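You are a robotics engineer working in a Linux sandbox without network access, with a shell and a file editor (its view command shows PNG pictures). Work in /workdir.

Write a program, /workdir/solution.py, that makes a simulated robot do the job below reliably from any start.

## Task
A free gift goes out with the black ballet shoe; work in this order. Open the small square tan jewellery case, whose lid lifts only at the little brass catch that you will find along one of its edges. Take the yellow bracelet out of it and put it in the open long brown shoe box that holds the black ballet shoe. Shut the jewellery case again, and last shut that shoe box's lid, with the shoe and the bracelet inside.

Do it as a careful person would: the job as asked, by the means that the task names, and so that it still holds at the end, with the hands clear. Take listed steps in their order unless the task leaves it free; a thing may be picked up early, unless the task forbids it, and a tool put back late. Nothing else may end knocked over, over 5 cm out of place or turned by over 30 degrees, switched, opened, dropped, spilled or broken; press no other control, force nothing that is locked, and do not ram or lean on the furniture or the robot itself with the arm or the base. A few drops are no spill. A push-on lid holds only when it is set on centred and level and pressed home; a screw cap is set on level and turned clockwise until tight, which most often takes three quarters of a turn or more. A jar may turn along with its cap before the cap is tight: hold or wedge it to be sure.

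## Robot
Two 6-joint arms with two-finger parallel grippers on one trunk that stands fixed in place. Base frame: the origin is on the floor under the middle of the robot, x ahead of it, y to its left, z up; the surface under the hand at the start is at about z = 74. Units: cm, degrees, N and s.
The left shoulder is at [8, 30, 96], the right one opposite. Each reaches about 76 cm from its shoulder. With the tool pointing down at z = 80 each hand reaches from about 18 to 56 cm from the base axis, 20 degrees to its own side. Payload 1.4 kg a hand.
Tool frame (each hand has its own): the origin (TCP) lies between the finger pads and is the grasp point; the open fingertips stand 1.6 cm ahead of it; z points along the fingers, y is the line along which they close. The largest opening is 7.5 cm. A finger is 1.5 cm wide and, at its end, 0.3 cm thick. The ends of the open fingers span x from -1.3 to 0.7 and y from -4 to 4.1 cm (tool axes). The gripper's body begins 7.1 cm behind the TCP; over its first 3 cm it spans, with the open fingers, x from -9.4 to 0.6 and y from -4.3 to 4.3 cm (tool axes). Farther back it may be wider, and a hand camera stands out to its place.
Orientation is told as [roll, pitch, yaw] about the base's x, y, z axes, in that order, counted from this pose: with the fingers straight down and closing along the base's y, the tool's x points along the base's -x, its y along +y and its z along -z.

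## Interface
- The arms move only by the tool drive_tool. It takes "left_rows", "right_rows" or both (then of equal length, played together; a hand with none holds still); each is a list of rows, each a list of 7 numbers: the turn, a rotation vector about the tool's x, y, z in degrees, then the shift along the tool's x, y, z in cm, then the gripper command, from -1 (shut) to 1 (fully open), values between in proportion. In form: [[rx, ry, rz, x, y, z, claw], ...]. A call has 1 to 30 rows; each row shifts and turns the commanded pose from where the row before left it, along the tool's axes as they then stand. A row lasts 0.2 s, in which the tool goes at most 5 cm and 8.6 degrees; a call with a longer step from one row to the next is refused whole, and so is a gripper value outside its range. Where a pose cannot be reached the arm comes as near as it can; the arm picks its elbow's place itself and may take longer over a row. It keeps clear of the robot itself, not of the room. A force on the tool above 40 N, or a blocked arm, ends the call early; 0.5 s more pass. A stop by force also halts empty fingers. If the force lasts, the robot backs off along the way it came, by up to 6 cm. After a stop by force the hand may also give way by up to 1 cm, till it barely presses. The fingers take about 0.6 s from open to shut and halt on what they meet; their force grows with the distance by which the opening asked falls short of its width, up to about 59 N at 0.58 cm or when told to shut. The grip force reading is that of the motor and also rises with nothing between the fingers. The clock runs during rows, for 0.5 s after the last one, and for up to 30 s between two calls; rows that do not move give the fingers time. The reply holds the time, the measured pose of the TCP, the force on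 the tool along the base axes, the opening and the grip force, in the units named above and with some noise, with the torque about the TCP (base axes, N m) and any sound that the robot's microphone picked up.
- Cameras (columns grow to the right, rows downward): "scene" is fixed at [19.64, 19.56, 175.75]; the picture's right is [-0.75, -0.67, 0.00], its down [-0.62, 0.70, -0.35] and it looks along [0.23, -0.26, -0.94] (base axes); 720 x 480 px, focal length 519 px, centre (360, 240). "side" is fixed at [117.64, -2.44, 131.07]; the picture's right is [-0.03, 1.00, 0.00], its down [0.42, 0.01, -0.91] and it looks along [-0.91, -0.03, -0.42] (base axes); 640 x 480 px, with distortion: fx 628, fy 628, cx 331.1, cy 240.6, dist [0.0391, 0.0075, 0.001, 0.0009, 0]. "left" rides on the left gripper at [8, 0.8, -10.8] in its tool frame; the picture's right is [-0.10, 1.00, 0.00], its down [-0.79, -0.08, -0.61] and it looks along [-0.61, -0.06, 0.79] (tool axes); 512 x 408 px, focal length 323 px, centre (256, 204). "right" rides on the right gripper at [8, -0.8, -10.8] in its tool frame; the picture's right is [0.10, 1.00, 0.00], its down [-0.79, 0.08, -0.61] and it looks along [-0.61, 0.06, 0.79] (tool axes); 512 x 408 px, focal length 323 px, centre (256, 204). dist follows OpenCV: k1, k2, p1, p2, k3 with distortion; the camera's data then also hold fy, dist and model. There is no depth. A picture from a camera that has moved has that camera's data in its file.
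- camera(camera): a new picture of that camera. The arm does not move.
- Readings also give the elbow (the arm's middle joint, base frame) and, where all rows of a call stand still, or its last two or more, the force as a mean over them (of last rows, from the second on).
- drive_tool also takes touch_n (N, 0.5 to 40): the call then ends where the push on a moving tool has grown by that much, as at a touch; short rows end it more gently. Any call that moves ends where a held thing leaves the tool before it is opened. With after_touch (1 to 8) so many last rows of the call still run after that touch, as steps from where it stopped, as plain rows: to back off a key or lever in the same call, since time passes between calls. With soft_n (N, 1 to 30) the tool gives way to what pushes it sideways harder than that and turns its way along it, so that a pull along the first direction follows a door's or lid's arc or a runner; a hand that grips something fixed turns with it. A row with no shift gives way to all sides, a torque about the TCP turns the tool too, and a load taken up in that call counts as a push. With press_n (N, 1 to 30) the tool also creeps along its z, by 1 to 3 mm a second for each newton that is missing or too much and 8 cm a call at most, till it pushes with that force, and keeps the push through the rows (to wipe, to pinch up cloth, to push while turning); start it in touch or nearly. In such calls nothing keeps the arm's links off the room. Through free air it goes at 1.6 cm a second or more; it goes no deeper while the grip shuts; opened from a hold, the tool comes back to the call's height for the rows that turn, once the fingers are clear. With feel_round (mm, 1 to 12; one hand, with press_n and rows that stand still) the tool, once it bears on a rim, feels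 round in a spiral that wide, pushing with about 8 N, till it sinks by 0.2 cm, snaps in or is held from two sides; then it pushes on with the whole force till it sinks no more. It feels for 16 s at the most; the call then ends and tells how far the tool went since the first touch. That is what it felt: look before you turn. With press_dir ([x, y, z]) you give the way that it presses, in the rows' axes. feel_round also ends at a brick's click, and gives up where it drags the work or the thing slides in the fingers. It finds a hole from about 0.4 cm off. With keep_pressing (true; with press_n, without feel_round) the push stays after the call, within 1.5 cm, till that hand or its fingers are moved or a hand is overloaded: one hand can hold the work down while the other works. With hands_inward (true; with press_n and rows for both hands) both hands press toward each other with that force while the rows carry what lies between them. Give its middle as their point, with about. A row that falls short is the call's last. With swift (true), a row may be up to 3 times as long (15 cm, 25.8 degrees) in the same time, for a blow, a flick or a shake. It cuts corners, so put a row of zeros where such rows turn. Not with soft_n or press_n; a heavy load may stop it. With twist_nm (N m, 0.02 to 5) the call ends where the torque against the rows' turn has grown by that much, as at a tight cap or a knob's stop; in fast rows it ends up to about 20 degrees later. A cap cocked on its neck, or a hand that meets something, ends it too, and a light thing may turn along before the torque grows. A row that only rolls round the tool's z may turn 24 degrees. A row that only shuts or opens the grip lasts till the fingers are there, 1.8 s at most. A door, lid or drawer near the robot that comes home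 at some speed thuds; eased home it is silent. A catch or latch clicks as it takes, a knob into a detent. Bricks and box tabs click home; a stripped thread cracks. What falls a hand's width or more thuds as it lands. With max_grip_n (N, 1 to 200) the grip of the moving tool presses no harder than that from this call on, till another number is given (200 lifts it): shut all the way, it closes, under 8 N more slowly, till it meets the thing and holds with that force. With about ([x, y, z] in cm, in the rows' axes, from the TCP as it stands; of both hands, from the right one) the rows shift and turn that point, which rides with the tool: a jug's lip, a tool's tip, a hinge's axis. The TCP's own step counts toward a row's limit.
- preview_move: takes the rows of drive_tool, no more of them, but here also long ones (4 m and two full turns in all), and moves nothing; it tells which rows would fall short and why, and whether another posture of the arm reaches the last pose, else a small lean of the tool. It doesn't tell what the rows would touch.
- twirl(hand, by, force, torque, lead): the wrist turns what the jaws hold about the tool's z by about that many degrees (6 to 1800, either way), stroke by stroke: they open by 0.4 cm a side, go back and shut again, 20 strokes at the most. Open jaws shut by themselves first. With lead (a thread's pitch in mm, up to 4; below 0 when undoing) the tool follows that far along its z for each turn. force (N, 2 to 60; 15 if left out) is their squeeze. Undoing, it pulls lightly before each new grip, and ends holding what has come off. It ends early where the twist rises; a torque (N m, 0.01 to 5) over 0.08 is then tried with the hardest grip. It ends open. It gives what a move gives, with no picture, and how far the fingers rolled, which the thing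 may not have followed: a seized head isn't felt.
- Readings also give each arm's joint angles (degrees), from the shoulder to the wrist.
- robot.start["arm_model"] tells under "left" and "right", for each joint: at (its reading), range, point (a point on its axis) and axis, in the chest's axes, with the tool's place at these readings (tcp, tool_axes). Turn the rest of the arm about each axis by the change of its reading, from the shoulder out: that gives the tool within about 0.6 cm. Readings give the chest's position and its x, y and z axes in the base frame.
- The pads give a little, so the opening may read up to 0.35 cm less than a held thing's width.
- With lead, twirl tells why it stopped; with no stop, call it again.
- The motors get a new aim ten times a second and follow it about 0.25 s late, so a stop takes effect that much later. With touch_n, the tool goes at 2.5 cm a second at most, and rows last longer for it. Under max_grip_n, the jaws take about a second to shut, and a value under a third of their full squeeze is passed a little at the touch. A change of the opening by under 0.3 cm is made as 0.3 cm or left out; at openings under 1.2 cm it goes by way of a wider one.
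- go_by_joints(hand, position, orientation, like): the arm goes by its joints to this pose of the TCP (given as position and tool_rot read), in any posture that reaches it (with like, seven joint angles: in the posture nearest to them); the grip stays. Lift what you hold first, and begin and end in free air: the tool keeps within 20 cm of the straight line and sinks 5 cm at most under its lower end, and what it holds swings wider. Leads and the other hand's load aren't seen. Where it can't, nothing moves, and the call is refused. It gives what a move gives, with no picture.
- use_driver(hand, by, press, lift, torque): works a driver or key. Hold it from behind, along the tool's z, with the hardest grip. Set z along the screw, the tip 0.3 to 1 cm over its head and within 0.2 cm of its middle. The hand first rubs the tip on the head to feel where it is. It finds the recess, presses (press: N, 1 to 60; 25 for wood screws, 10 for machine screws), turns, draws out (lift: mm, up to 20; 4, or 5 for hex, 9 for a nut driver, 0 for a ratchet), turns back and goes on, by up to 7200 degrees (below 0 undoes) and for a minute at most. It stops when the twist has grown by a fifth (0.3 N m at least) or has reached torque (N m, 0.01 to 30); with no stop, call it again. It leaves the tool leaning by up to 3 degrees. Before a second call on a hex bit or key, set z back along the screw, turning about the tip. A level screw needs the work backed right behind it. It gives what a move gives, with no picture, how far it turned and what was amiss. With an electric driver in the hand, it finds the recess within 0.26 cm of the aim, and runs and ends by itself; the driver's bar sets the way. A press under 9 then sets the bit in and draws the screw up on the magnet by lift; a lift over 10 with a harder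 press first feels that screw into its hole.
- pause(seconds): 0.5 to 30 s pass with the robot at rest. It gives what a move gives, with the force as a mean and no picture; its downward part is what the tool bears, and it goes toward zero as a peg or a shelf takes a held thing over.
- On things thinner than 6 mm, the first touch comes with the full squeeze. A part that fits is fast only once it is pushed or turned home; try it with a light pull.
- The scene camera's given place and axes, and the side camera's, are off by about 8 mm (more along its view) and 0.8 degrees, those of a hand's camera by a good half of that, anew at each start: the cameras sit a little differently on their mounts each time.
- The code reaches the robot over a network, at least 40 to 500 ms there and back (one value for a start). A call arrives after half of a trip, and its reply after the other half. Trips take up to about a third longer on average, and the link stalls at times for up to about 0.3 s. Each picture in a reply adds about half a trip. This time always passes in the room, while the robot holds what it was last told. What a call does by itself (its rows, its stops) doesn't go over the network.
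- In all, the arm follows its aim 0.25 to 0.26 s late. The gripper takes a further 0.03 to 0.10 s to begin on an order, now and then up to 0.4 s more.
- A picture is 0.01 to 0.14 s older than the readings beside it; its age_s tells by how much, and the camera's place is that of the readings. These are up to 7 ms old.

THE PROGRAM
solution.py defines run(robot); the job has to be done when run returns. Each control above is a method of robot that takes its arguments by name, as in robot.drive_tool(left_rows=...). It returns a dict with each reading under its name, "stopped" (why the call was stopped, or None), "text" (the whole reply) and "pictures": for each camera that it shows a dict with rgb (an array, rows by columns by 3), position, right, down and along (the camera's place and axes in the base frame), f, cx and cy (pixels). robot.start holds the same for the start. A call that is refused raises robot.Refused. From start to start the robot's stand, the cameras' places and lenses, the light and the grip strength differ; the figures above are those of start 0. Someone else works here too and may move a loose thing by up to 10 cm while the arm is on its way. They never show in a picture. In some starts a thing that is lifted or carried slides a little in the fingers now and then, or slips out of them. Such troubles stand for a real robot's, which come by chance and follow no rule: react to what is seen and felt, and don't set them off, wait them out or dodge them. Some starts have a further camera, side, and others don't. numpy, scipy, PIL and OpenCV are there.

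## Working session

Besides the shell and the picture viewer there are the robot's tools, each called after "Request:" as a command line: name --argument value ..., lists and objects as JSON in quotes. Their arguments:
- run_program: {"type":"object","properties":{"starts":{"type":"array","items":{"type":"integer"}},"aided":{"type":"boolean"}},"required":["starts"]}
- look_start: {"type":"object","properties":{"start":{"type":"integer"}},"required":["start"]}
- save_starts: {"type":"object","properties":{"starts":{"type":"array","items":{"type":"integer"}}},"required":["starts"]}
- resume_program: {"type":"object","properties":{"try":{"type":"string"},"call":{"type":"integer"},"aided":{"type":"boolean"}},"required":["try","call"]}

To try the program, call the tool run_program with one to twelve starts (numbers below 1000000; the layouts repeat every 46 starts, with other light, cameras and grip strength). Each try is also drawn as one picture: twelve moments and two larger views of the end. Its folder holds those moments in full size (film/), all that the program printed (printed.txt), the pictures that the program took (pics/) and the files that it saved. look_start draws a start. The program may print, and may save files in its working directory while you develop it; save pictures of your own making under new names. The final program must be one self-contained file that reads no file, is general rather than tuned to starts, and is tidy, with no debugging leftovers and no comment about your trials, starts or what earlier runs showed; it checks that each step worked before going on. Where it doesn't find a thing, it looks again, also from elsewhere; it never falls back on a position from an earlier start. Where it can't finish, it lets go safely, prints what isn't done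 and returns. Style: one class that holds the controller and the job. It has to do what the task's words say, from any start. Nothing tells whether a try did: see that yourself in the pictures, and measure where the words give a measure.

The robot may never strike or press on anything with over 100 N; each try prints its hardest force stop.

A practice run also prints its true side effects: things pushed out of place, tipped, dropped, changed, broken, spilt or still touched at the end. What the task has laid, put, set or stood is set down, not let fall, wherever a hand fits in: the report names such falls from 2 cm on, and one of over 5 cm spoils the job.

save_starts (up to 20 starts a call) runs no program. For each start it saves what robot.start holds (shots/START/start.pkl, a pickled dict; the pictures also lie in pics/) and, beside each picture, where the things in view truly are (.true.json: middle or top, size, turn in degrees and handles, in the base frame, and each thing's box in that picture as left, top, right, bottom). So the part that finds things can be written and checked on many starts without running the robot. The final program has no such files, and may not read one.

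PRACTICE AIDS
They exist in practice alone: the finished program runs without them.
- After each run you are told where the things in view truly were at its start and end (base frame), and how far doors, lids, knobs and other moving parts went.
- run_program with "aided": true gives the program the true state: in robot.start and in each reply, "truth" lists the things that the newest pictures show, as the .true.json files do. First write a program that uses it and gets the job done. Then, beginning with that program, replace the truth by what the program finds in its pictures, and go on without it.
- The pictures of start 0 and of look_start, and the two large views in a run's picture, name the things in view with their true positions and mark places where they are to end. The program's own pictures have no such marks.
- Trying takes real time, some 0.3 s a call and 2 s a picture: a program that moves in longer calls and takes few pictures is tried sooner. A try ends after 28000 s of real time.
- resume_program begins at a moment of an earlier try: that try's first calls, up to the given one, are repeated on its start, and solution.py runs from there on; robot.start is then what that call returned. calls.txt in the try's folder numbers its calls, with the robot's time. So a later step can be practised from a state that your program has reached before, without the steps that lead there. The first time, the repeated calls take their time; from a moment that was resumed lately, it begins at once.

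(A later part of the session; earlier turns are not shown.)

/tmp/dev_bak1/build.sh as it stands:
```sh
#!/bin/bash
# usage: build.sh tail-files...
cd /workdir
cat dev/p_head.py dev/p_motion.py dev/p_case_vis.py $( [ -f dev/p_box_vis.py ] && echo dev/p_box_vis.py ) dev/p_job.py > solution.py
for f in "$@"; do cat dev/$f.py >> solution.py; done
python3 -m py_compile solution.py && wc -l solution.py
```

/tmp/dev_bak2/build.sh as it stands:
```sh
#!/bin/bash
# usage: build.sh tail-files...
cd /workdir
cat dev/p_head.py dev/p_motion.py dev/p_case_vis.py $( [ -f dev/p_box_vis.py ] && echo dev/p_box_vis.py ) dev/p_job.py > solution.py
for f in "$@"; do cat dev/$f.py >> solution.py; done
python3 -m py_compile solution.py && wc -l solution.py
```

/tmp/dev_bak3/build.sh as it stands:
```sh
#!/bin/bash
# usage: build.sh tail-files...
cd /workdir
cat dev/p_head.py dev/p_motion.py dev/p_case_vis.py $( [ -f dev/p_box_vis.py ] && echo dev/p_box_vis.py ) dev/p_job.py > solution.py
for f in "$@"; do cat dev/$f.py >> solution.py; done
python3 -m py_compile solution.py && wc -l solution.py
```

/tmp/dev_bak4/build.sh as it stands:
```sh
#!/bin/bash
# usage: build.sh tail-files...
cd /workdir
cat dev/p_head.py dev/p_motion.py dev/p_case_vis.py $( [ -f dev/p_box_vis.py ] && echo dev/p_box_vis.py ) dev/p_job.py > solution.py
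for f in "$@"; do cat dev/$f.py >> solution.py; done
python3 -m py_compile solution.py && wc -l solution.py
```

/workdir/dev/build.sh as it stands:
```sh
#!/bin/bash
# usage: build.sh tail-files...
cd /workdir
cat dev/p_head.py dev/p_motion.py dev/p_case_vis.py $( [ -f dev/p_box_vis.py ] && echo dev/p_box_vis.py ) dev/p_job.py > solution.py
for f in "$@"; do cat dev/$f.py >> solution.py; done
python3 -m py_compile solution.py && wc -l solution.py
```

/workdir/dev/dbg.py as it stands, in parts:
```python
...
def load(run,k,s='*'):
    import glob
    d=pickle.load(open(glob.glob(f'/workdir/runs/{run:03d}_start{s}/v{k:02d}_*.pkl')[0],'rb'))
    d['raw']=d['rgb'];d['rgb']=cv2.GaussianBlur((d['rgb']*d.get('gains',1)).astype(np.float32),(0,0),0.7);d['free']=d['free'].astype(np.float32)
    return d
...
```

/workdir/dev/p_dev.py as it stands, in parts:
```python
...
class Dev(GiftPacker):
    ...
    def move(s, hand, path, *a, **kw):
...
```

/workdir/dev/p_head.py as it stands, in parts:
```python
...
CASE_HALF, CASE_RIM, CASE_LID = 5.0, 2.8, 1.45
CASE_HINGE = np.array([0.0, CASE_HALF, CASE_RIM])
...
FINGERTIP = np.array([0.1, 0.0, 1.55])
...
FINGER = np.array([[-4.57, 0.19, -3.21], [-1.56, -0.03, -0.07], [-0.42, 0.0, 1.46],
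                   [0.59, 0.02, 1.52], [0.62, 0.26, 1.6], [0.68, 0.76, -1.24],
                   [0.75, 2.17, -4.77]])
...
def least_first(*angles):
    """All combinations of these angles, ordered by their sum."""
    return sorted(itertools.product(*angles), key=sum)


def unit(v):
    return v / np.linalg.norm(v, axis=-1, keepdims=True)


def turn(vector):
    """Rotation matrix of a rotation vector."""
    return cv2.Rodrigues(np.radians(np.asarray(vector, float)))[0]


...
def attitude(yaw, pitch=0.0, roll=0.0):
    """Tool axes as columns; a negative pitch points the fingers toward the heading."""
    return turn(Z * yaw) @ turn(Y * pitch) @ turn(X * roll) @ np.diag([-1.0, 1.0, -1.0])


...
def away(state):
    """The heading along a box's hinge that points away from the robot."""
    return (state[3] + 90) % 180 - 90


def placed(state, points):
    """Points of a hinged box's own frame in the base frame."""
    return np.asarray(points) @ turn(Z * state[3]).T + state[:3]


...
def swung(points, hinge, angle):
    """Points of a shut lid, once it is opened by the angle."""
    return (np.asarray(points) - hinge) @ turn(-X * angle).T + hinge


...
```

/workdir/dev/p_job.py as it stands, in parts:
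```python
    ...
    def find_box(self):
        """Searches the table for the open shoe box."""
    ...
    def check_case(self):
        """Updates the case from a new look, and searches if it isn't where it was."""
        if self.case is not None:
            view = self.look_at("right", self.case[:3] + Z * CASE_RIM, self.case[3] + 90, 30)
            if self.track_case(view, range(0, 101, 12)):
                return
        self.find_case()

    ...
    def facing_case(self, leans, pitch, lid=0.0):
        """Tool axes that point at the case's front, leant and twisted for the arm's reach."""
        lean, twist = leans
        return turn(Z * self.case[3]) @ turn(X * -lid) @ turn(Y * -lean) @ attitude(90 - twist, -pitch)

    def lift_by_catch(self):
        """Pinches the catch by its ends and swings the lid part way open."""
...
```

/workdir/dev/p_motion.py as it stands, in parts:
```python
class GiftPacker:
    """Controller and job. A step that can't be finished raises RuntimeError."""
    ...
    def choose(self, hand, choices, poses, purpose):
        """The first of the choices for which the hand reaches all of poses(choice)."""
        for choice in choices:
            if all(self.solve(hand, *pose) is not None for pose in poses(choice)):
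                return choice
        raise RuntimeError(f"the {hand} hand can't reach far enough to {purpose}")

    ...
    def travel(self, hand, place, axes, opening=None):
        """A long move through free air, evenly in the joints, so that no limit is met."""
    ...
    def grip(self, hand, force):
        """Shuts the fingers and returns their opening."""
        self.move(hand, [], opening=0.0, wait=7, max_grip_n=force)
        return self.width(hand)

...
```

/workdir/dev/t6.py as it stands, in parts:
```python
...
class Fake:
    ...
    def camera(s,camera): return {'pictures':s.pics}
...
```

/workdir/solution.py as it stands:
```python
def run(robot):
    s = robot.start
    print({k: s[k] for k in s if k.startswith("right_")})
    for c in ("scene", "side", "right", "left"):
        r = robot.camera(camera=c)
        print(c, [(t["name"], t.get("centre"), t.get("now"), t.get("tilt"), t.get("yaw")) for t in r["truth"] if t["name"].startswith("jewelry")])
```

```bash
cd /workdir; cp /tmp/final_v2.py solution.py; ls runs/025_start138/pics runs/026_start138/pics | grep png | tr '\n' ' '; python3 - <<'E'
import cv2,glob,json,numpy as np
def crop(f,P,r):
    d=json.load(open(f.replace('.png','.json'))); im=cv2.imread(f)
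    A=np.array([d['right'],d['down'],d['along']]); q=A@(np.array(P)-d['position'])
    u,v=int(d['cx']+d['f']*q[0]/q[2]),int(d['cy']+d['f']*q[1]/q[2])
    im=cv2.copyMakeBorder(im,r,r,r,r,cv2.BORDER_CONSTANT)
    return cv2.resize(im[v:v+2*r,u:u+2*r],(600,600),interpolation=cv2.INTER_CUBIC)
rows=[]
for run,P in ((25,[53,-25,82]),(26,[53,-19,83])):
    g=lambda c: sorted(glob.glob(f'/workdir/runs/{run:03d}_start138/pics/*_{c}.png'))[-1]
    rows.append(np.hstack([crop(g('side'),P,70),crop(g('scene'),P,55),crop(g('right'),P,130)]))
cv2.imwrite('/tmp/o.png',np.vstack(rows))
E
```

```text
033_scene.png 034_side.png 035_right.png 036_left.png 036_scene.png 037_side.png 038_right.png 039_left.png 
```

View /tmp/o.png

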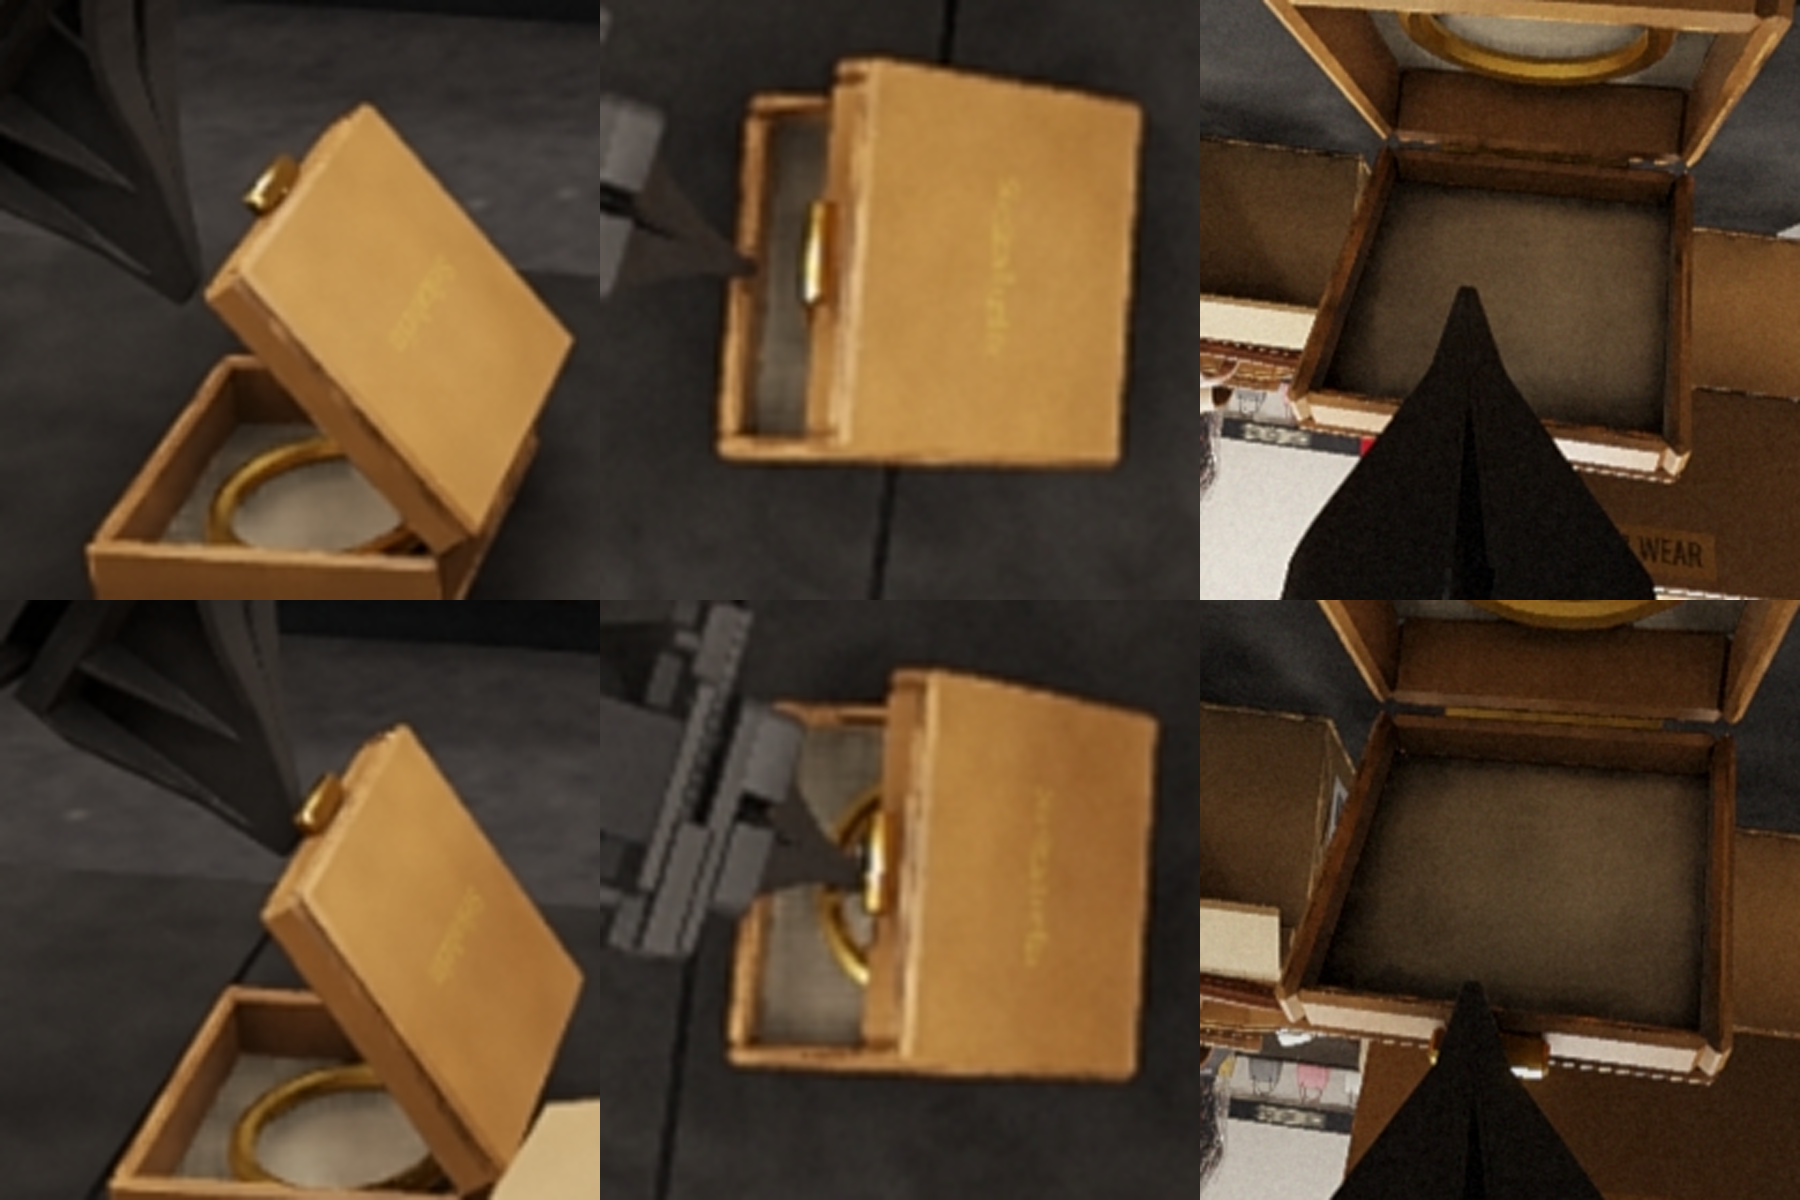

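```bash
cd /workdir; cat > dev/p_exp.py <<'E'


class Exp(Dev):
    def tru(s):
        t = {x["name"]: x for x in s.robot.truth if "centre" in x}
        return np.array(t["jewelry case"]["centre"][:2]), t["jewelry case lid"]["now"]

    def push(s, pitch, s0, s1, last, da=3.0):
        down = unit(FINGER[1] - FINGER[0]) * [1, 0, 1]
        lid = s.case[4]

        def touch(leans, angle, offset=(0, 0, 0)):
            axes = s.facing_case(leans, pitch)
            edge = swung([0, -CASE_HALF, CASE_RIM], CASE_HINGE, angle)
            return placed(s.case, edge + offset) - axes @ ([-1.5, 0, 0] - down * (s0 + s1 * (angle - lid) / 45)), axes

        def poses(leans):
            return [touch(leans, lid, [0, -5, 3]), touch(leans, 98), touch(leans, 97, [0, -5, 3])]

        leans = s.choose("right", least_first(range(0, 41, 5), range(0, 51, 10)), poses, "open the jewellery case")
        s.grip("right", 200)
        s.travel("right", *touch(leans, lid, [0, -5, 3]))
        s.move("right", [touch(leans, lid, [0, -2, -0.7 if s1 <= 0 else 0])])
        s.move("right", [touch(leans, angle) for angle in np.arange(lid, last + 1, da)], step=0.7 * da / 3)
        s.move("right", [touch(leans, last, [0, -5, 3])])

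    def reset(s, to):
        state, hinge, edge = s.case, CASE_HINGE, np.array([0, -CASE_HALF, CASE_RIM + CASE_LID])
        tilt = turn(turn(Z * state[3]) @ X * 15)
        top, contact = swung(edge, hinge, state[4]), edge + Y * 2

        def pose(lean, point):
            axes = tilt @ attitude(away(state), -lean)
            return placed(state, point) - axes @ FINGERTIP, axes
        approach = [top + [0, -2, 4], top + [0, 4, 3.5], swung(contact, hinge, state[4]) + [0, 3, 0.5]]
        lean = s.choose("right", range(10, 51, 5), lambda lean: [pose(lean, point) for point in approach + [contact]], "x")
        s.grip("right", 200)
        s.travel("right", *pose(lean, approach[0]))
        s.move("right", [pose(lean, point) for point in approach[1:]], step=1.5)
        arc = [swung(contact, hinge, angle) for angle in np.arange(state[4], to, -3)]
        s.move("right", [pose(lean, point) for point in arc], step=0.7)
        s.move("right", [pose(lean, arc[-1] + [0, 2, 8])])

    def back(s, by):
        tilt = turn(turn(Z * s.case[3]) @ X * -20)

        def pose(lean, y, z):
            axes = tilt @ attitude(away(s.case), -lean)
            return placed(s.case, [0, CASE_HALF + y, z]) - axes @ FINGERTIP, axes
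        lean = s.choose("right", range(10, 51, 5), lambda lean: [pose(lean, 3, 14), pose(lean, 2, 1.5)], "x")
        s.grip("right", 200)
        s.travel("right", *pose(lean, -3, 17))
        s.move("right", [pose(lean, 3, 14), pose(lean, 2, 1.8)], step=1.5)
        s.move("right", [pose(lean, 0.4 - by, 1.8)], step=0.6)
        s.move("right", [pose(lean, 2 - by, 3), pose(lean, 3 - by, 15)], step=1.5)

    def work(s):
        out = open("exp.txt", "w")
        s.find_box(); s.check_case(); home = s.tru()[0]
        s.lift_by_catch(); s.check_case()
        for to, *v in TRIALS:
            if s.case[4] > to + 4:
                a = s.tru(); s.reset(to); s.check_case(); b = s.tru()
                print("   reset", a[1], b[1], (b[0] - a[0]).round(1), file=out)
            if s.tru()[0][1] - home[1] > 2.5:
                a = s.tru(); s.back(s.tru()[0][1] - home[1]); s.check_case(); b = s.tru()
                print("   back", a[1], b[1], (b[0] - a[0]).round(1), (b[0] - home).round(1), file=out)
            a = s.tru(); s.push(*v); s.check_case(); b = s.tru()
            print(v, "lid", a[1], b[1], "slide", (b[0] - a[0]).round(1), file=out, flush=True)
        print("end")


Dev0, Dev = Dev, Exp
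V = [(55, 0, 0, 80), (55, 1.2, -3, 80), (55, -0.5, 3.5, 80), (42, 0, 0, 80), (42, -0.5, 3.5, 80), (68, 0, 0, 80)]
TRIALS = [(53, *v) for v in V] + [(42, *v) for v in V]
E
dev/build.sh p_dev p_exp
```

```text
1432 solution.py
```

Request:
run_program --starts '[138,125]' --aided true

```text
start 138: the program ran to its end; ended at 512 s after 220 calls; force stops 0; side effects: none; picture: runs/027_start138/film.png
truly, at the start (base frame, cm): jewelry case lid middle [53.0, -25.1, 78.0], turned to -0.0 degrees (shut 0.0, open 100.0); long shoe box top [46.9, 11.2, 74.3], turned -96.0 degrees; long shoe box lid middle [46.0, 1.4, 90.6], turned to 120.0 degrees (shut 0.0, open 150.0); slide sandal middle [49.9, 25.4, 87.5], turned -91.0 degrees; jewelry case middle [53.0, -25.0, 75.4], turned 0.0 degrees; narrow shoe box lid middle [52.3, 25.6, 84.2], turned to -0.0 degrees (shut 0.0, open 150.0); narrow shoe box middle [52.3, 24.9, 79.1], turned -93.0 degrees; sneaker middle [54.3, 39.9, 92.8], turned -87.0 degrees; long shoe box middle [46.1, 11.3, 79.1], turned -96.0 degrees; ballet shoe middle [46.9, 10.9, 77.4], turned -90.0 degrees; small carton lid middle [55.8, 43.2, 86.8], turned to -0.0 degrees (shut 0.0, open 150.0); small carton middle [55.8, 44.0, 80.3], turned -89.0 degrees; UV shoe sanitizer start key middle [69.4, -52.0, 79.6], slid to -0.0 (shut 0.0, open 0.5)
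truly, at the end (base frame, cm): jewelry case lid middle [49.6, -22.3, 78.0], turned to -0.0 degrees (shut 0.0, open 100.0); long shoe box top [47.3, 11.2, 74.3], turned -92.0 degrees; long shoe box lid middle [46.9, 0.8, 90.3], turned to 124.1 degrees (shut 0.0, open 150.0); jewelry case middle [49.6, -22.2, 75.4], turned 21.0 degrees; slide sandal middle [49.9, 25.4, 87.5], turned -91.0 degrees; sneaker middle [54.3, 39.9, 92.8], turned -87.0 degrees; narrow shoe box lid middle [52.3, 25.6, 84.2], turned to -0.0 degrees (shut 0.0, open 150.0); UV shoe sanitizer start key middle [69.4, -52.0, 79.6], slid to -0.0 (shut 0.0, open 0.5); small carton lid middle [55.8, 43.2, 86.8], turned to -0.0 degrees (shut 0.0, open 150.0); narrow shoe box middle [52.3, 24.9, 79.1], turned -93.0 degrees; long shoe box middle [46.5, 11.2, 79.1], turned -92.0 degrees; small carton middle [55.8, 44.0, 80.3], turned -89.0 degrees; worn shoe box lid middle [78.0, 0.2, 84.2], turned to -0.0 degrees (shut 0.0, open 150.0); ballet shoe middle [47.4, 10.9, 77.4], turned -87.0 degrees; UV shoe sanitizer middle [88.2, -46.0, 81.7], turned -90.0 degrees; jewelled sandal middle [79.2, 2.5, 86.7], turned -96.0 degrees
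truly, parts that move: jewelry case lid turns from 0 (shut) to 100 (open) degrees: -0 at the start, -0 to 78.1 on the way, -0 at the end; long shoe box lid turns from 0 (shut) to 150 (open) degrees: 120 at the start, 118.5 to 124.1 on the way, 124.1 at the end; narrow shoe box lid turns from 0 (shut) to 150 (open) degrees: -0 at the start, -0 to -0 on the way, -0 at the end; small carton lid turns from 0 (shut) to 150 (open) degrees: -0 at the start, -0 to -0 on the way, -0 at the end; UV shoe sanitizer start key slides from 0 (shut) to 5 (open) mm: -0 at the start, -0 to -0 on the way, -0 at the end; worn shoe box lid turns from 0 (shut) to 150 (open) degrees: -0 at the start, -0 to -0 on the way, -0 at the end; UV shoe sanitizer lid turns from 0 (shut) to 105 (open) degrees: -0 at the start, -0 to -0 on the way, -0 at the end
end

start 125: the program ran to its end; ended at 523 s after 213 calls; force stops 0; side effects: none; picture: runs/027_start125/film.png
truly, at the start (base frame, cm): jewelry case lid middle [53.0, -15.1, 78.0], turned to -0.0 degrees (shut 0.0, open 100.0); long shoe box top [46.9, 21.2, 74.3], turned -96.0 degrees; long shoe box lid middle [46.0, 11.4, 90.6], turned to 120.0 degrees (shut 0.0, open 150.0); slide sandal middle [49.9, 35.4, 87.5], turned -91.0 degrees; narrow shoe box lid middle [52.3, 35.6, 84.2], turned to -0.0 degrees (shut 0.0, open 150.0); long shoe box middle [46.1, 21.3, 79.1], turned -96.0 degrees; ballet shoe middle [46.9, 20.9, 77.4], turned -90.0 degrees; narrow shoe box middle [52.3, 34.9, 79.1], turned -93.0 degrees; jewelry case middle [53.0, -15.0, 75.4], turned 0.0 degrees; sneaker middle [54.3, 49.9, 92.8], turned -87.0 degrees; small carton lid middle [55.8, 53.2, 86.8], turned to -0.0 degrees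 (shut 0.0, open 150.0); small carton middle [55.8, 54.0, 80.3], turned -89.0 degrees; jewelled sandal middle [79.2, 12.5, 86.7], turned -96.0 degrees; worn shoe box lid middle [78.0, 10.2, 84.2], turned to -0.0 degrees (shut 0.0, open 150.0); worn shoe box middle [78.8, 12.4, 79.1], turned -96.0 degrees
truly, at the end (base frame, cm): jewelry case lid middle [53.3, -10.0, 82.0], turned to 82.3 degrees (shut 0.0, open 100.0); bracelet middle [55.5, -14.6, 74.9], turned -65.0 degrees; long shoe box top [47.2, 21.5, 74.3], turned -94.0 degrees; long shoe box lid middle [46.5, 10.4, 89.7], turned to 132.3 degrees (shut 0.0, open 150.0); jewelry case middle [55.7, -15.0, 75.4], turned 26.0 degrees; slide sandal middle [49.9, 35.4, 87.5], turned -91.0 degrees; narrow shoe box lid middle [52.3, 35.6, 84.2], turned to -0.0 degrees (shut 0.0, open 150.0); sneaker middle [54.3, 49.9, 92.8], turned -87.0 degrees; long shoe box middle [46.4, 21.5, 79.1], turned -94.0 degrees; UV shoe sanitizer middle [88.2, -36.0, 81.7], turned -90.0 degrees; ballet shoe middle [47.2, 21.2, 77.4], turned -88.0 degrees; narrow shoe box middle [52.3, 34.9, 79.1], turned -93.0 degrees; worn shoe box lid middle [78.0, 10.2, 84.2], turned to -0.0 degrees (shut 0.0, open 150.0); UV shoe sanitizer lid middle [91.8, -36.0, 90.4], turned to -0.0 degrees (shut 0.0, open 105.0); small carton lid middle [55.8, 53.2, 86.8], turned to -0.0 degrees (shut 0.0, open 150.0); jewelled sandal middle [79.2, 12.5, 86.7], turned -96.0 degrees
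truly, parts that move: jewelry case lid turns from 0 (shut) to 100 (open) degrees: -0 at the start, -0 to 82.8 on the way, 82.3 at the end; long shoe box lid turns from 0 (shut) to 150 (open) degrees: 120 at the start, 120 to 132.3 on the way, 132.3 at the end; narrow shoe box lid turns from 0 (shut) to 150 (open) degrees: -0 at the start, -0 to -0 on the way, -0 at the end; small carton lid turns from 0 (shut) to 150 (open) degrees: -0 at the start, -0 to -0 on the way, -0 at the end; worn shoe box lid turns from 0 (shut) to 150 (open) degrees: -0 at the start, -0 to -0 on the way, -0 at the end; UV shoe sanitizer lid turns from 0 (shut) to 105 (open) degrees: -0 at the start, -0 to -0 on the way, -0 at the end; UV shoe sanitizer start key slides from 0 (shut) to 5 (open) mm: -0 at the start, -0 to -0 on the way, -0 at the end
end
```

```bash
cd /workdir; cp /tmp/final_v2.py solution.py; tail -n 50 runs/027_*/exp.txt; tail -n 3 runs/027_*/log.txt | cut -c1-200
```

```text
==> runs/027_start125/exp.txt <==
[55, 0, 0, 80] lid 40.5 70.3 slide [0.1 0. ]
   reset 70.3 46.8 [0. 0.]
[55, 1.2, -3, 80] lid 46.8 71.9 slide [0. 0.]
   reset 71.9 46.6 [0. 0.]
[55, -0.5, 3.5, 80] lid 46.6 69.9 slide [0.  0.2]
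   reset 69.9 45.2 [0. 0.]
[42, 0, 0, 80] lid 45.2 73.1 slide [0. 0.]
   reset 73.1 45.5 [0. 0.]
[42, -0.5, 3.5, 80] lid 45.5 49.7 slide [0.2 3.6]
   back 49.7 51.5 [ 1.2 -6.5] [ 1.5 -2.7]
[68, 0, 0, 80] lid 51.5 82.8 slide [0. 0.]
   reset 82.8 39.5 [0. 0.]
[55, 0, 0, 80] lid 39.5 76.0 slide [0.  0.1]
   reset 76.0 39.7 [0. 0.]
[55, 1.2, -3, 80] lid 39.7 74.9 slide [0. 0.]
   reset 74.9 36.0 [0. 0.]
[55, -0.5, 3.5, 80] lid 36.0 41.3 slide [-0.7  5.7]
   back 41.3 46.4 [ 1.7 -4.5] [ 2.5 -1.4]
[42, 0, 0, 80] lid 46.4 77.6 slide [0.  0.2]
   reset 77.6 37.7 [0. 0.]
[42, -0.5, 3.5, 80] lid 37.7 42.4 slide [-1.   5.3]
   back 42.4 42.3 [ 1.2 -4.1] [2.7 0. ]
[68, 0, 0, 80] lid 42.3 82.3 slide [0. 0.]

==> runs/027_start138/exp.txt <==
   reset 57.5 46.5 [0. 0.]
[55, 0, 0, 80] lid 46.5 71.2 slide [-0.1  0. ]
   reset 71.2 48.7 [0. 0.]
[55, 1.2, -3, 80] lid 48.7 71.1 slide [0. 0.]
   reset 71.1 47.2 [0. 0.]
[55, -0.5, 3.5, 80] lid 47.2 69.3 slide [0.2 0.4]
   reset 69.3 44.6 [0. 0.]
[42, 0, 0, 80] lid 44.6 68.1 slide [0. 0.]
   reset 68.1 44.0 [0. 0.]
[42, -0.5, 3.5, 80] lid 44.0 46.7 slide [0.  3.7]
   back 46.7 56.8 [ 0.9 -7.3] [ 1.  -3.2]
[68, 0, 0, 80] lid 56.8 78.1 slide [0. 0.]
   reset 78.1 38.7 [0. 0.]
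[55, 0, 0, 80] lid 38.7 75.4 slide [0.1 0.1]
   reset 75.4 39.0 [0. 0.]
[55, 1.2, -3, 80] lid 39.0 75.2 slide [0. 0.]
   reset 75.2 38.2 [0. 0.]
[55, -0.5, 3.5, 80] lid 38.2 44.2 slide [-0.7  5.2]
   reset 44.2 34.4 [0. 0.]
[42, 0, 0, 80] lid 34.4 66.9 slide [0.  0.4]
   reset 66.9 34.8 [0. 0.]
[42, -0.5, 3.5, 80] lid 34.8 39.7 slide [-1.3  4.8]
   back 39.7 -0.0 [-0.9 -8.1] [-1.8 -0.8]
[68, 0, 0, 80] lid -0.0 -0.0 slide [-1.6  3.6]
==> runs/027_start125/log.txt <==
  -> fit_case Fit(x=array([ 55.79, -15.39,  73.89,  23.77,  83.01,   0.25,  -0.28]), share=np.float64(0.8870967741935484), support=np.float64(361.27781677246094))
  -> track_case True
end

==> runs/027_start138/log.txt <==
  -> fit_case Fit(x=array([ 50.16, -24.57,  76.  , 287.71,  95.  ,  -4.81,  -2.06]), share=np.float64(0.49740932642487046), support=np.float64(130.848388671875))
  -> catch_side 17.881576784570825
end
```

```bash
cd /workdir; cat dev/p_head.py dev/p_motion.py > solution.py; python3 - <<'E' >> solution.py
import pickle
s=pickle.load(open('/workdir/shots/0/start.pkl','rb'))
import numpy as np, json
m=json.loads(json.dumps(s['arm_model'],default=lambda x:np.asarray(x).tolist()))
print("\nMODEL =",m)
print('''
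def run(robot):
    robot.start.setdefault("arm_model", MODEL)
    g = GiftPacker(robot)
    g.opening["right"] = 0
    p, a = g.pose("right")
    e = lambda t: turn(Z * 2) @ swung([0, -5, 2.8], CASE_HINGE, t)
    base = p - turn(Z * 2) @ [0, -2, -0.7] - e(53)
    for seg in ((53, 56, 59), (62, 65, 68), (71, 74, 77)):
        g.move("right", [(base + e(t), a) for t in seg], step=0.7)
        robot.camera(camera="side")
        r = robot.camera(camera="right")
        print(g.pose("right")[0], [(t.get("centre"), t.get("now")) for t in r["truth"] if t["name"].startswith("jewelry")])
''')
E
python3 -m py_compile solution.py
```

```text
(no output)
```

Request:
resume_program --try "023_start138" --call 25 --aided true

```text
start 138: the program ran to its end; ended at 44 s after 9 calls; force stops 0; side effects: jewel case lid is still touched; picture: runs/028_start138/film.png
truly, at the start (base frame, cm): jewelry case lid middle [53.0, -25.1, 78.0], turned to -0.0 degrees (shut 0.0, open 100.0); long shoe box top [46.9, 11.2, 74.3], turned -96.0 degrees; long shoe box lid middle [46.0, 1.4, 90.6], turned to 120.0 degrees (shut 0.0, open 150.0); slide sandal middle [49.9, 25.4, 87.5], turned -91.0 degrees; jewelry case middle [53.0, -25.0, 75.4], turned 0.0 degrees; narrow shoe box lid middle [52.3, 25.6, 84.2], turned to -0.0 degrees (shut 0.0, open 150.0); narrow shoe box middle [52.3, 24.9, 79.1], turned -93.0 degrees; sneaker middle [54.3, 39.9, 92.8], turned -87.0 degrees; long shoe box middle [46.1, 11.3, 79.1], turned -96.0 degrees; ballet shoe middle [46.9, 10.9, 77.4], turned -90.0 degrees; small carton lid middle [55.8, 43.2, 86.8], turned to -0.0 degrees (shut 0.0, open 150.0); small carton middle [55.8, 44.0, 80.3], turned -89.0 degrees; UV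 shoe sanitizer start key middle [69.4, -52.0, 79.6], slid to -0.0 (shut 0.0, open 0.5)
truly, at the end (base frame, cm): jewelry case lid middle [52.9, -19.7, 82.0], turned to 76.1 degrees (shut 0.0, open 100.0); bracelet middle [53.1, -24.6, 74.9], turned -87.0 degrees; long shoe box top [46.9, 11.2, 74.3], turned -96.0 degrees; long shoe box lid middle [46.0, 1.4, 90.6], turned to 120.0 degrees (shut 0.0, open 150.0); jewelry case middle [53.1, -24.6, 75.4], turned 3.0 degrees; slide sandal middle [49.9, 25.4, 87.5], turned -91.0 degrees; long shoe box middle [46.1, 11.3, 79.1], turned -96.0 degrees; ballet shoe middle [46.9, 10.9, 77.4], turned -90.0 degrees; narrow shoe box lid middle [52.3, 25.6, 84.2], turned to -0.0 degrees (shut 0.0, open 150.0); UV shoe sanitizer start key middle [69.4, -52.0, 79.6], slid to -0.0 (shut 0.0, open 0.5); worn shoe box lid middle [78.0, 0.2, 84.2], turned to -0.0 degrees (shut 0.0, open 150.0); narrow shoe box middle [52.3, 24.9, 79.1], turned -93.0 degrees; jewelled sandal middle [79.2, 2.5, 86.7], turned -96.0 degrees; worn shoe box middle [78.8, 2.4, 79.1], turned -96.0 degrees; sneaker middle [54.3, 39.9, 92.8], turned -87.0 degrees; UV shoe sanitizer middle [88.2, -46.0, 81.7], turned -90.0 degrees
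truly, parts that move: jewelry case lid turns from 0 (shut) to 100 (open) degrees: -0 at the start, -0 to 76.1 on the way, 76.1 at the end; long shoe box lid turns from 0 (shut) to 150 (open) degrees: 120 at the start, 120 to 120 on the way, 120 at the end; narrow shoe box lid turns from 0 (shut) to 150 (open) degrees: -0 at the start, -0 to -0 on the way, -0 at the end; small carton lid turns from 0 (shut) to 150 (open) degrees: -0 at the start, -0 to -0 on the way, -0 at the end; UV shoe sanitizer start key slides from 0 (shut) to 5 (open) mm: -0 at the start, -0 to -0 on the way, -0 at the end; worn shoe box lid turns from 0 (shut) to 150 (open) degrees: -0 at the start, -0 to -0 on the way, -0 at the end
[ 52.95 -25.96  83.48] [([53.0, -21.3, 81.7], 57.7), ([53.1, -24.6, 75.4], None)]
[ 53.05 -24.68  85.02] [([52.9, -20.5, 81.9], 67.1), ([53.1, -24.6, 75.4], None)]
[ 53.13 -23.17  85.44] [([52.9, -19.7, 82.0], 76.1), ([53.1, -24.6, 75.4], None)]
```

```bash
cd /workdir; cp solution.py /tmp/replay.py; cp /tmp/final_v2.py solution.py; cat > /tmp/c.py <<'E'
import cv2,glob,json,sys,numpy as np
def crop(f,P,r):
    d=json.load(open(f.replace('.png','.json'))); im=cv2.imread(f)
    A=np.array([d['right'],d['down'],d['along']]); q=A@(np.array(P)-d['position'])
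    u,v=int(d['cx']+d['f']*q[0]/q[2]),int(d['cy']+d['f']*q[1]/q[2])
    im=cv2.copyMakeBorder(im,r,r,r,r,cv2.BORDER_CONSTANT)
    return cv2.resize((255*(im[v:v+2*r,u:u+2*r]/255)**.7).astype(np.uint8),(500,500),interpolation=cv2.INTER_CUBIC)
run=int(sys.argv[1])
g=lambda c: sorted(glob.glob(f'/workdir/runs/{run:03d}_start138/pics/*_{c}.png'))[-3:]
rows=[np.hstack([crop(f,[53,-25.5+1.5*i,85],35) for i,f in enumerate(g('side'))]),np.hstack([crop(f,[53,-25.5+1.5*i,85],70) for i,f in enumerate(g('right'))])]
cv2.imwrite('/tmp/o.png',np.vstack(rows))
E
python3 /tmp/c.py 28
```

```text
(no output)
```

View /tmp/o.png

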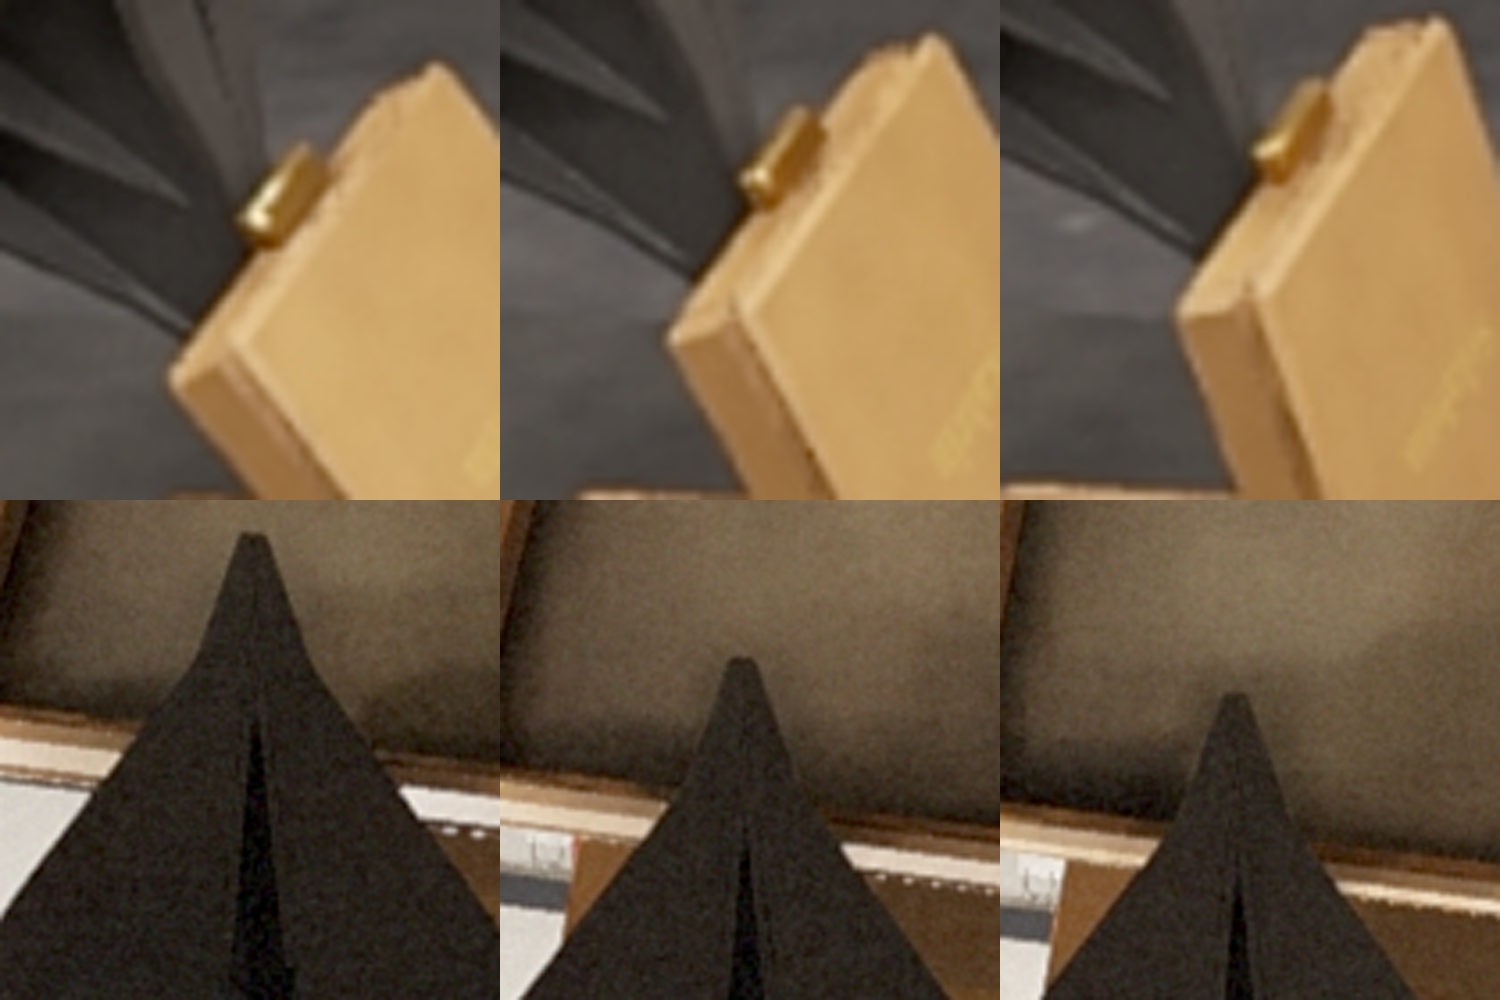

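```bash
cd /workdir; grep -h -A60 "== lift_by_catch" runs/01[69]_*/log.txt runs/02[024]_*/log.txt | grep -- "-> choose" | grep -E "\(\(" | sort | uniq -c; python3 - <<'E'
import re
s=open('/workdir/dev/p_exp.py').read()
s=s.replace("def push(s, pitch, s0, s1, last, da=3.0):","def push(s, pitch, s0, s1, side, da=3.0):")
s=s.replace("        lid = s.case[4]\n\n        def touch","        lid = s.case[4]; last = lid + 22\n\n        def touch")
s=s.replace("edge = swung([0, -CASE_HALF, CASE_RIM], CASE_HINGE, angle)","edge = swung([side, -CASE_HALF, CASE_RIM], CASE_HINGE, angle)")
s=re.sub(r"            if s.tru\(\)\[0\]\[1\] - home\[1\] > 2.5:.*?file=out\)\n","            if s.tru()[0][1] - home[1] > 6:\n                break\n",s,flags=re.S)
s=s.replace('''                print("   reset", a[1], b[1], (b[0] - a[0]).round(1), file=out)\n''','')
s=s[:s.index("V = [")]+'''R = np.random.default_rng()
TRIALS = [(int(R.uniform(46, 62)), p, round(R.uniform(-1.4, 0.8), 1), 0, round(R.uniform(-0.9, 0.9), 1)) for _ in range(20) for p in (68, 55)]
'''
open('/workdir/dev/p_exp.py','w').write(s)
E
dev/build.sh p_dev p_exp
```

```text
      1   -> choose ((0, 0), 40)
      6   -> choose ((0, 0), 45)
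      4   -> choose ((0, 0), 50)
      6   -> choose ((0, 0), 55)
      6   -> choose ((5, 0), 55)
1430 solution.py
```

Request:
run_program --starts '[138,125,130]' --aided true

```text
start 138: the program ran to its end; ended at 1306 s after 565 calls; force stops 0; side effects: none; picture: runs/029_start138/film.png
truly, at the start (base frame, cm): jewelry case lid middle [53.0, -25.1, 78.0], turned to -0.0 degrees (shut 0.0, open 100.0); long shoe box top [46.9, 11.2, 74.3], turned -96.0 degrees; long shoe box lid middle [46.0, 1.4, 90.6], turned to 120.0 degrees (shut 0.0, open 150.0); slide sandal middle [49.9, 25.4, 87.5], turned -91.0 degrees; jewelry case middle [53.0, -25.0, 75.4], turned 0.0 degrees; narrow shoe box lid middle [52.3, 25.6, 84.2], turned to -0.0 degrees (shut 0.0, open 150.0); narrow shoe box middle [52.3, 24.9, 79.1], turned -93.0 degrees; sneaker middle [54.3, 39.9, 92.8], turned -87.0 degrees; long shoe box middle [46.1, 11.3, 79.1], turned -96.0 degrees; ballet shoe middle [46.9, 10.9, 77.4], turned -90.0 degrees; small carton lid middle [55.8, 43.2, 86.8], turned to -0.0 degrees (shut 0.0, open 150.0); small carton middle [55.8, 44.0, 80.3], turned -89.0 degrees; UV shoe sanitizer start key middle [69.4, -52.0, 79.6], slid to -0.0 (shut 0.0, open 0.5)
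truly, at the end (base frame, cm): jewelry case lid middle [53.2, -20.2, 81.7], turned to 56.2 degrees (shut 0.0, open 100.0); bracelet middle [53.6, -23.4, 74.9], turned -82.0 degrees; long shoe box top [46.9, 11.2, 74.3], turned -96.0 degrees; long shoe box lid middle [46.0, 1.4, 90.6], turned to 120.0 degrees (shut 0.0, open 150.0); jewelry case middle [53.6, -23.3, 75.4], turned 8.0 degrees; slide sandal middle [49.9, 25.4, 87.5], turned -91.0 degrees; long shoe box middle [46.1, 11.3, 79.1], turned -96.0 degrees; UV shoe sanitizer start key middle [69.4, -52.0, 79.6], slid to -0.0 (shut 0.0, open 0.5); ballet shoe middle [46.9, 10.9, 77.4], turned -90.0 degrees; narrow shoe box lid middle [52.3, 25.6, 84.2], turned to -0.0 degrees (shut 0.0, open 150.0); narrow shoe box middle [52.3, 24.9, 79.1], turned -93.0 degrees; UV shoe sanitizer middle [88.2, -46.0, 81.7], turned -90.0 degrees; sneaker middle [54.3, 39.9, 92.8], turned -87.0 degrees; worn shoe box lid middle [78.0, 0.2, 84.2], turned to -0.0 degrees (shut 0.0, open 150.0); jewelled sandal middle [79.2, 2.5, 86.7], turned -96.0 degrees; UV shoe sanitizer lid middle [91.8, -46.0, 90.4], turned to -0.0 degrees (shut 0.0, open 105.0)
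truly, parts that move: jewelry case lid turns from 0 (shut) to 100 (open) degrees: -0 at the start, -0 to 83.5 on the way, 56.2 at the end; long shoe box lid turns from 0 (shut) to 150 (open) degrees: 120 at the start, 120 to 120 on the way, 120 at the end; narrow shoe box lid turns from 0 (shut) to 150 (open) degrees: -0 at the start, -0 to -0 on the way, -0 at the end; small carton lid turns from 0 (shut) to 150 (open) degrees: -0 at the start, -0 to -0 on the way, -0 at the end; UV shoe sanitizer start key slides from 0 (shut) to 5 (open) mm: -0 at the start, -0 to -0 on the way, -0 at the end; worn shoe box lid turns from 0 (shut) to 150 (open) degrees: -0 at the start, -0 to -0 on the way, -0 at the end; UV shoe sanitizer lid turns from 0 (shut) to 105 (open) degrees: -0 at the start, -0 to -0 on the way, -0 at the end
end

start 125: the program ran to its end; ended at 1374 s after 559 calls; force stops 0; side effects: none; picture: runs/029_start125/film.png
truly, at the start (base frame, cm): jewelry case lid middle [53.0, -15.1, 78.0], turned to -0.0 degrees (shut 0.0, open 100.0); long shoe box top [46.9, 21.2, 74.3], turned -96.0 degrees; long shoe box lid middle [46.0, 11.4, 90.6], turned to 120.0 degrees (shut 0.0, open 150.0); slide sandal middle [49.9, 35.4, 87.5], turned -91.0 degrees; narrow shoe box lid middle [52.3, 35.6, 84.2], turned to -0.0 degrees (shut 0.0, open 150.0); long shoe box middle [46.1, 21.3, 79.1], turned -96.0 degrees; ballet shoe middle [46.9, 20.9, 77.4], turned -90.0 degrees; narrow shoe box middle [52.3, 34.9, 79.1], turned -93.0 degrees; jewelry case middle [53.0, -15.0, 75.4], turned 0.0 degrees; sneaker middle [54.3, 49.9, 92.8], turned -87.0 degrees; small carton lid middle [55.8, 53.2, 86.8], turned to -0.0 degrees (shut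 0.0, open 150.0); small carton middle [55.8, 54.0, 80.3], turned -89.0 degrees; jewelled sandal middle [79.2, 12.5, 86.7], turned -96.0 degrees; worn shoe box lid middle [78.0, 10.2, 84.2], turned to -0.0 degrees (shut 0.0, open 150.0); worn shoe box middle [78.8, 12.4, 79.1], turned -96.0 degrees
truly, at the end (base frame, cm): jewelry case lid middle [53.2, -10.8, 81.9], turned to 63.7 degrees (shut 0.0, open 100.0); bracelet middle [53.4, -14.6, 74.9], turned -88.0 degrees; long shoe box top [46.9, 21.2, 74.3], turned -96.0 degrees; long shoe box lid middle [46.0, 11.4, 90.6], turned to 120.0 degrees (shut 0.0, open 150.0); jewelry case middle [53.4, -14.6, 75.4], turned 3.0 degrees; slide sandal middle [49.9, 35.4, 87.5], turned -91.0 degrees; long shoe box middle [46.1, 21.3, 79.1], turned -96.0 degrees; ballet shoe middle [46.9, 20.9, 77.4], turned -90.0 degrees; narrow shoe box lid middle [52.3, 35.6, 84.2], turned to -0.0 degrees (shut 0.0, open 150.0); narrow shoe box middle [52.3, 34.9, 79.1], turned -93.0 degrees; UV shoe sanitizer middle [88.2, -36.0, 81.7], turned -90.0 degrees; sneaker middle [54.3, 49.9, 92.8], turned -87.0 degrees; worn shoe box lid middle [78.0, 10.2, 84.2], turned to -0.0 degrees (shut 0.0, open 150.0); small carton lid middle [55.8, 53.2, 86.8], turned to -0.0 degrees (shut 0.0, open 150.0); UV shoe sanitizer lid middle [91.8, -36.0, 90.4], turned to -0.0 degrees (shut 0.0, open 105.0); jewelled sandal middle [79.2, 12.5, 86.7], turned -96.0 degrees
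truly, parts that move: jewelry case lid turns from 0 (shut) to 100 (open) degrees: -0 at the start, -0 to 82.9 on the way, 63.7 at the end; long shoe box lid turns from 0 (shut) to 150 (open) degrees: 120 at the start, 120 to 120 on the way, 120 at the end; narrow shoe box lid turns from 0 (shut) to 150 (open) degrees: -0 at the start, -0 to -0 on the way, -0 at the end; small carton lid turns from 0 (shut) to 150 (open) degrees: -0 at the start, -0 to -0 on the way, -0 at the end; worn shoe box lid turns from 0 (shut) to 150 (open) degrees: -0 at the start, -0 to -0 on the way, -0 at the end; UV shoe sanitizer lid turns from 0 (shut) to 105 (open) degrees: -0 at the start, -0 to -0 on the way, -0 at the end
end

start 130: the program ran to its end; ended at 1193 s after 504 calls; force stops 0; side effects: none; picture: runs/029_start130/film.png
truly, at the start (base frame, cm): jewelry case lid middle [53.0, -20.1, 78.0], turned to -0.0 degrees (shut 0.0, open 100.0); long shoe box top [46.9, 16.2, 74.3], turned -96.0 degrees; long shoe box lid middle [46.0, 6.4, 90.6], turned to 120.0 degrees (shut 0.0, open 150.0); slide sandal middle [49.9, 30.4, 87.5], turned -91.0 degrees; narrow shoe box lid middle [52.3, 30.6, 84.2], turned to -0.0 degrees (shut 0.0, open 150.0); narrow shoe box middle [52.3, 29.9, 79.1], turned -93.0 degrees; long shoe box middle [46.1, 16.3, 79.1], turned -96.0 degrees; ballet shoe middle [46.9, 15.9, 77.4], turned -90.0 degrees; jewelry case middle [53.0, -20.0, 75.4], turned 0.0 degrees; sneaker middle [54.3, 44.9, 92.8], turned -87.0 degrees; small carton lid middle [55.8, 48.2, 86.8], turned to -0.0 degrees (shut 0.0, open 150.0); small carton middle [55.8, 49.0, 80.3], turned -89.0 degrees; ballet shoe middle [62.0, 57.6, 90.9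], turned -88.0 degrees; UV shoe sanitizer start key middle [69.4, -47.0, 79.6], slid to -0.0 (shut 0.0, open 0.5); jewelled sandal middle [79.2, 7.5, 86.7], turned -96.0 degrees
truly, at the end (base frame, cm): jewelry case lid middle [53.7, -12.9, 82.0], turned to 74.5 degrees (shut 0.0, open 100.0); bracelet middle [54.3, -17.7, 74.9], turned -83.0 degrees; long shoe box top [46.9, 16.2, 74.3], turned -96.0 degrees; long shoe box lid middle [46.0, 6.4, 90.6], turned to 120.0 degrees (shut 0.0, open 150.0); jewelry case middle [54.4, -17.7, 75.4], turned 7.0 degrees; slide sandal middle [49.9, 30.4, 87.5], turned -91.0 degrees; long shoe box middle [46.1, 16.3, 79.1], turned -96.0 degrees; UV shoe sanitizer start key middle [69.4, -47.0, 79.6], slid to -0.0 (shut 0.0, open 0.5); ballet shoe middle [46.9, 15.9, 77.4], turned -90.0 degrees; narrow shoe box lid middle [52.3, 30.6, 84.2], turned to -0.0 degrees (shut 0.0, open 150.0); narrow shoe box middle [52.3, 29.9, 79.1], turned -93.0 degrees; wash dish middle [85.0, -22.0, 76.3], turned -90.0 degrees; UV shoe sanitizer middle [88.2, -41.0, 81.7], turned -90.0 degrees; sneaker middle [54.3, 44.9, 92.8], turned -87.0 degrees; worn shoe box lid middle [78.0, 5.2, 84.2], turned to -0.0 degrees (shut 0.0, open 150.0); jewelled sandal middle [79.2, 7.5, 86.7], turned -96.0 degrees
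truly, parts that move: jewelry case lid turns from 0 (shut) to 100 (open) degrees: -0 at the start, -0 to 77.9 on the way, 74.5 at the end; long shoe box lid turns from 0 (shut) to 150 (open) degrees: 120 at the start, 120 to 120 on the way, 120 at the end; narrow shoe box lid turns from 0 (shut) to 150 (open) degrees: -0 at the start, -0 to -0 on the way, -0 at the end; small carton lid turns from 0 (shut) to 150 (open) degrees: -0 at the start, -0 to -0 on the way, -0 at the end; UV shoe sanitizer start key slides from 0 (shut) to 5 (open) mm: -0 at the start, -0 to -0 on the way, -0 at the end; worn shoe box lid turns from 0 (shut) to 150 (open) degrees: -0 at the start, -0 to -0 on the way, -0 at the end; UV shoe sanitizer lid turns from 0 (shut) to 105 (open) degrees: -0 at the start, -0 to -0 on the way, -0 at the end
end
```

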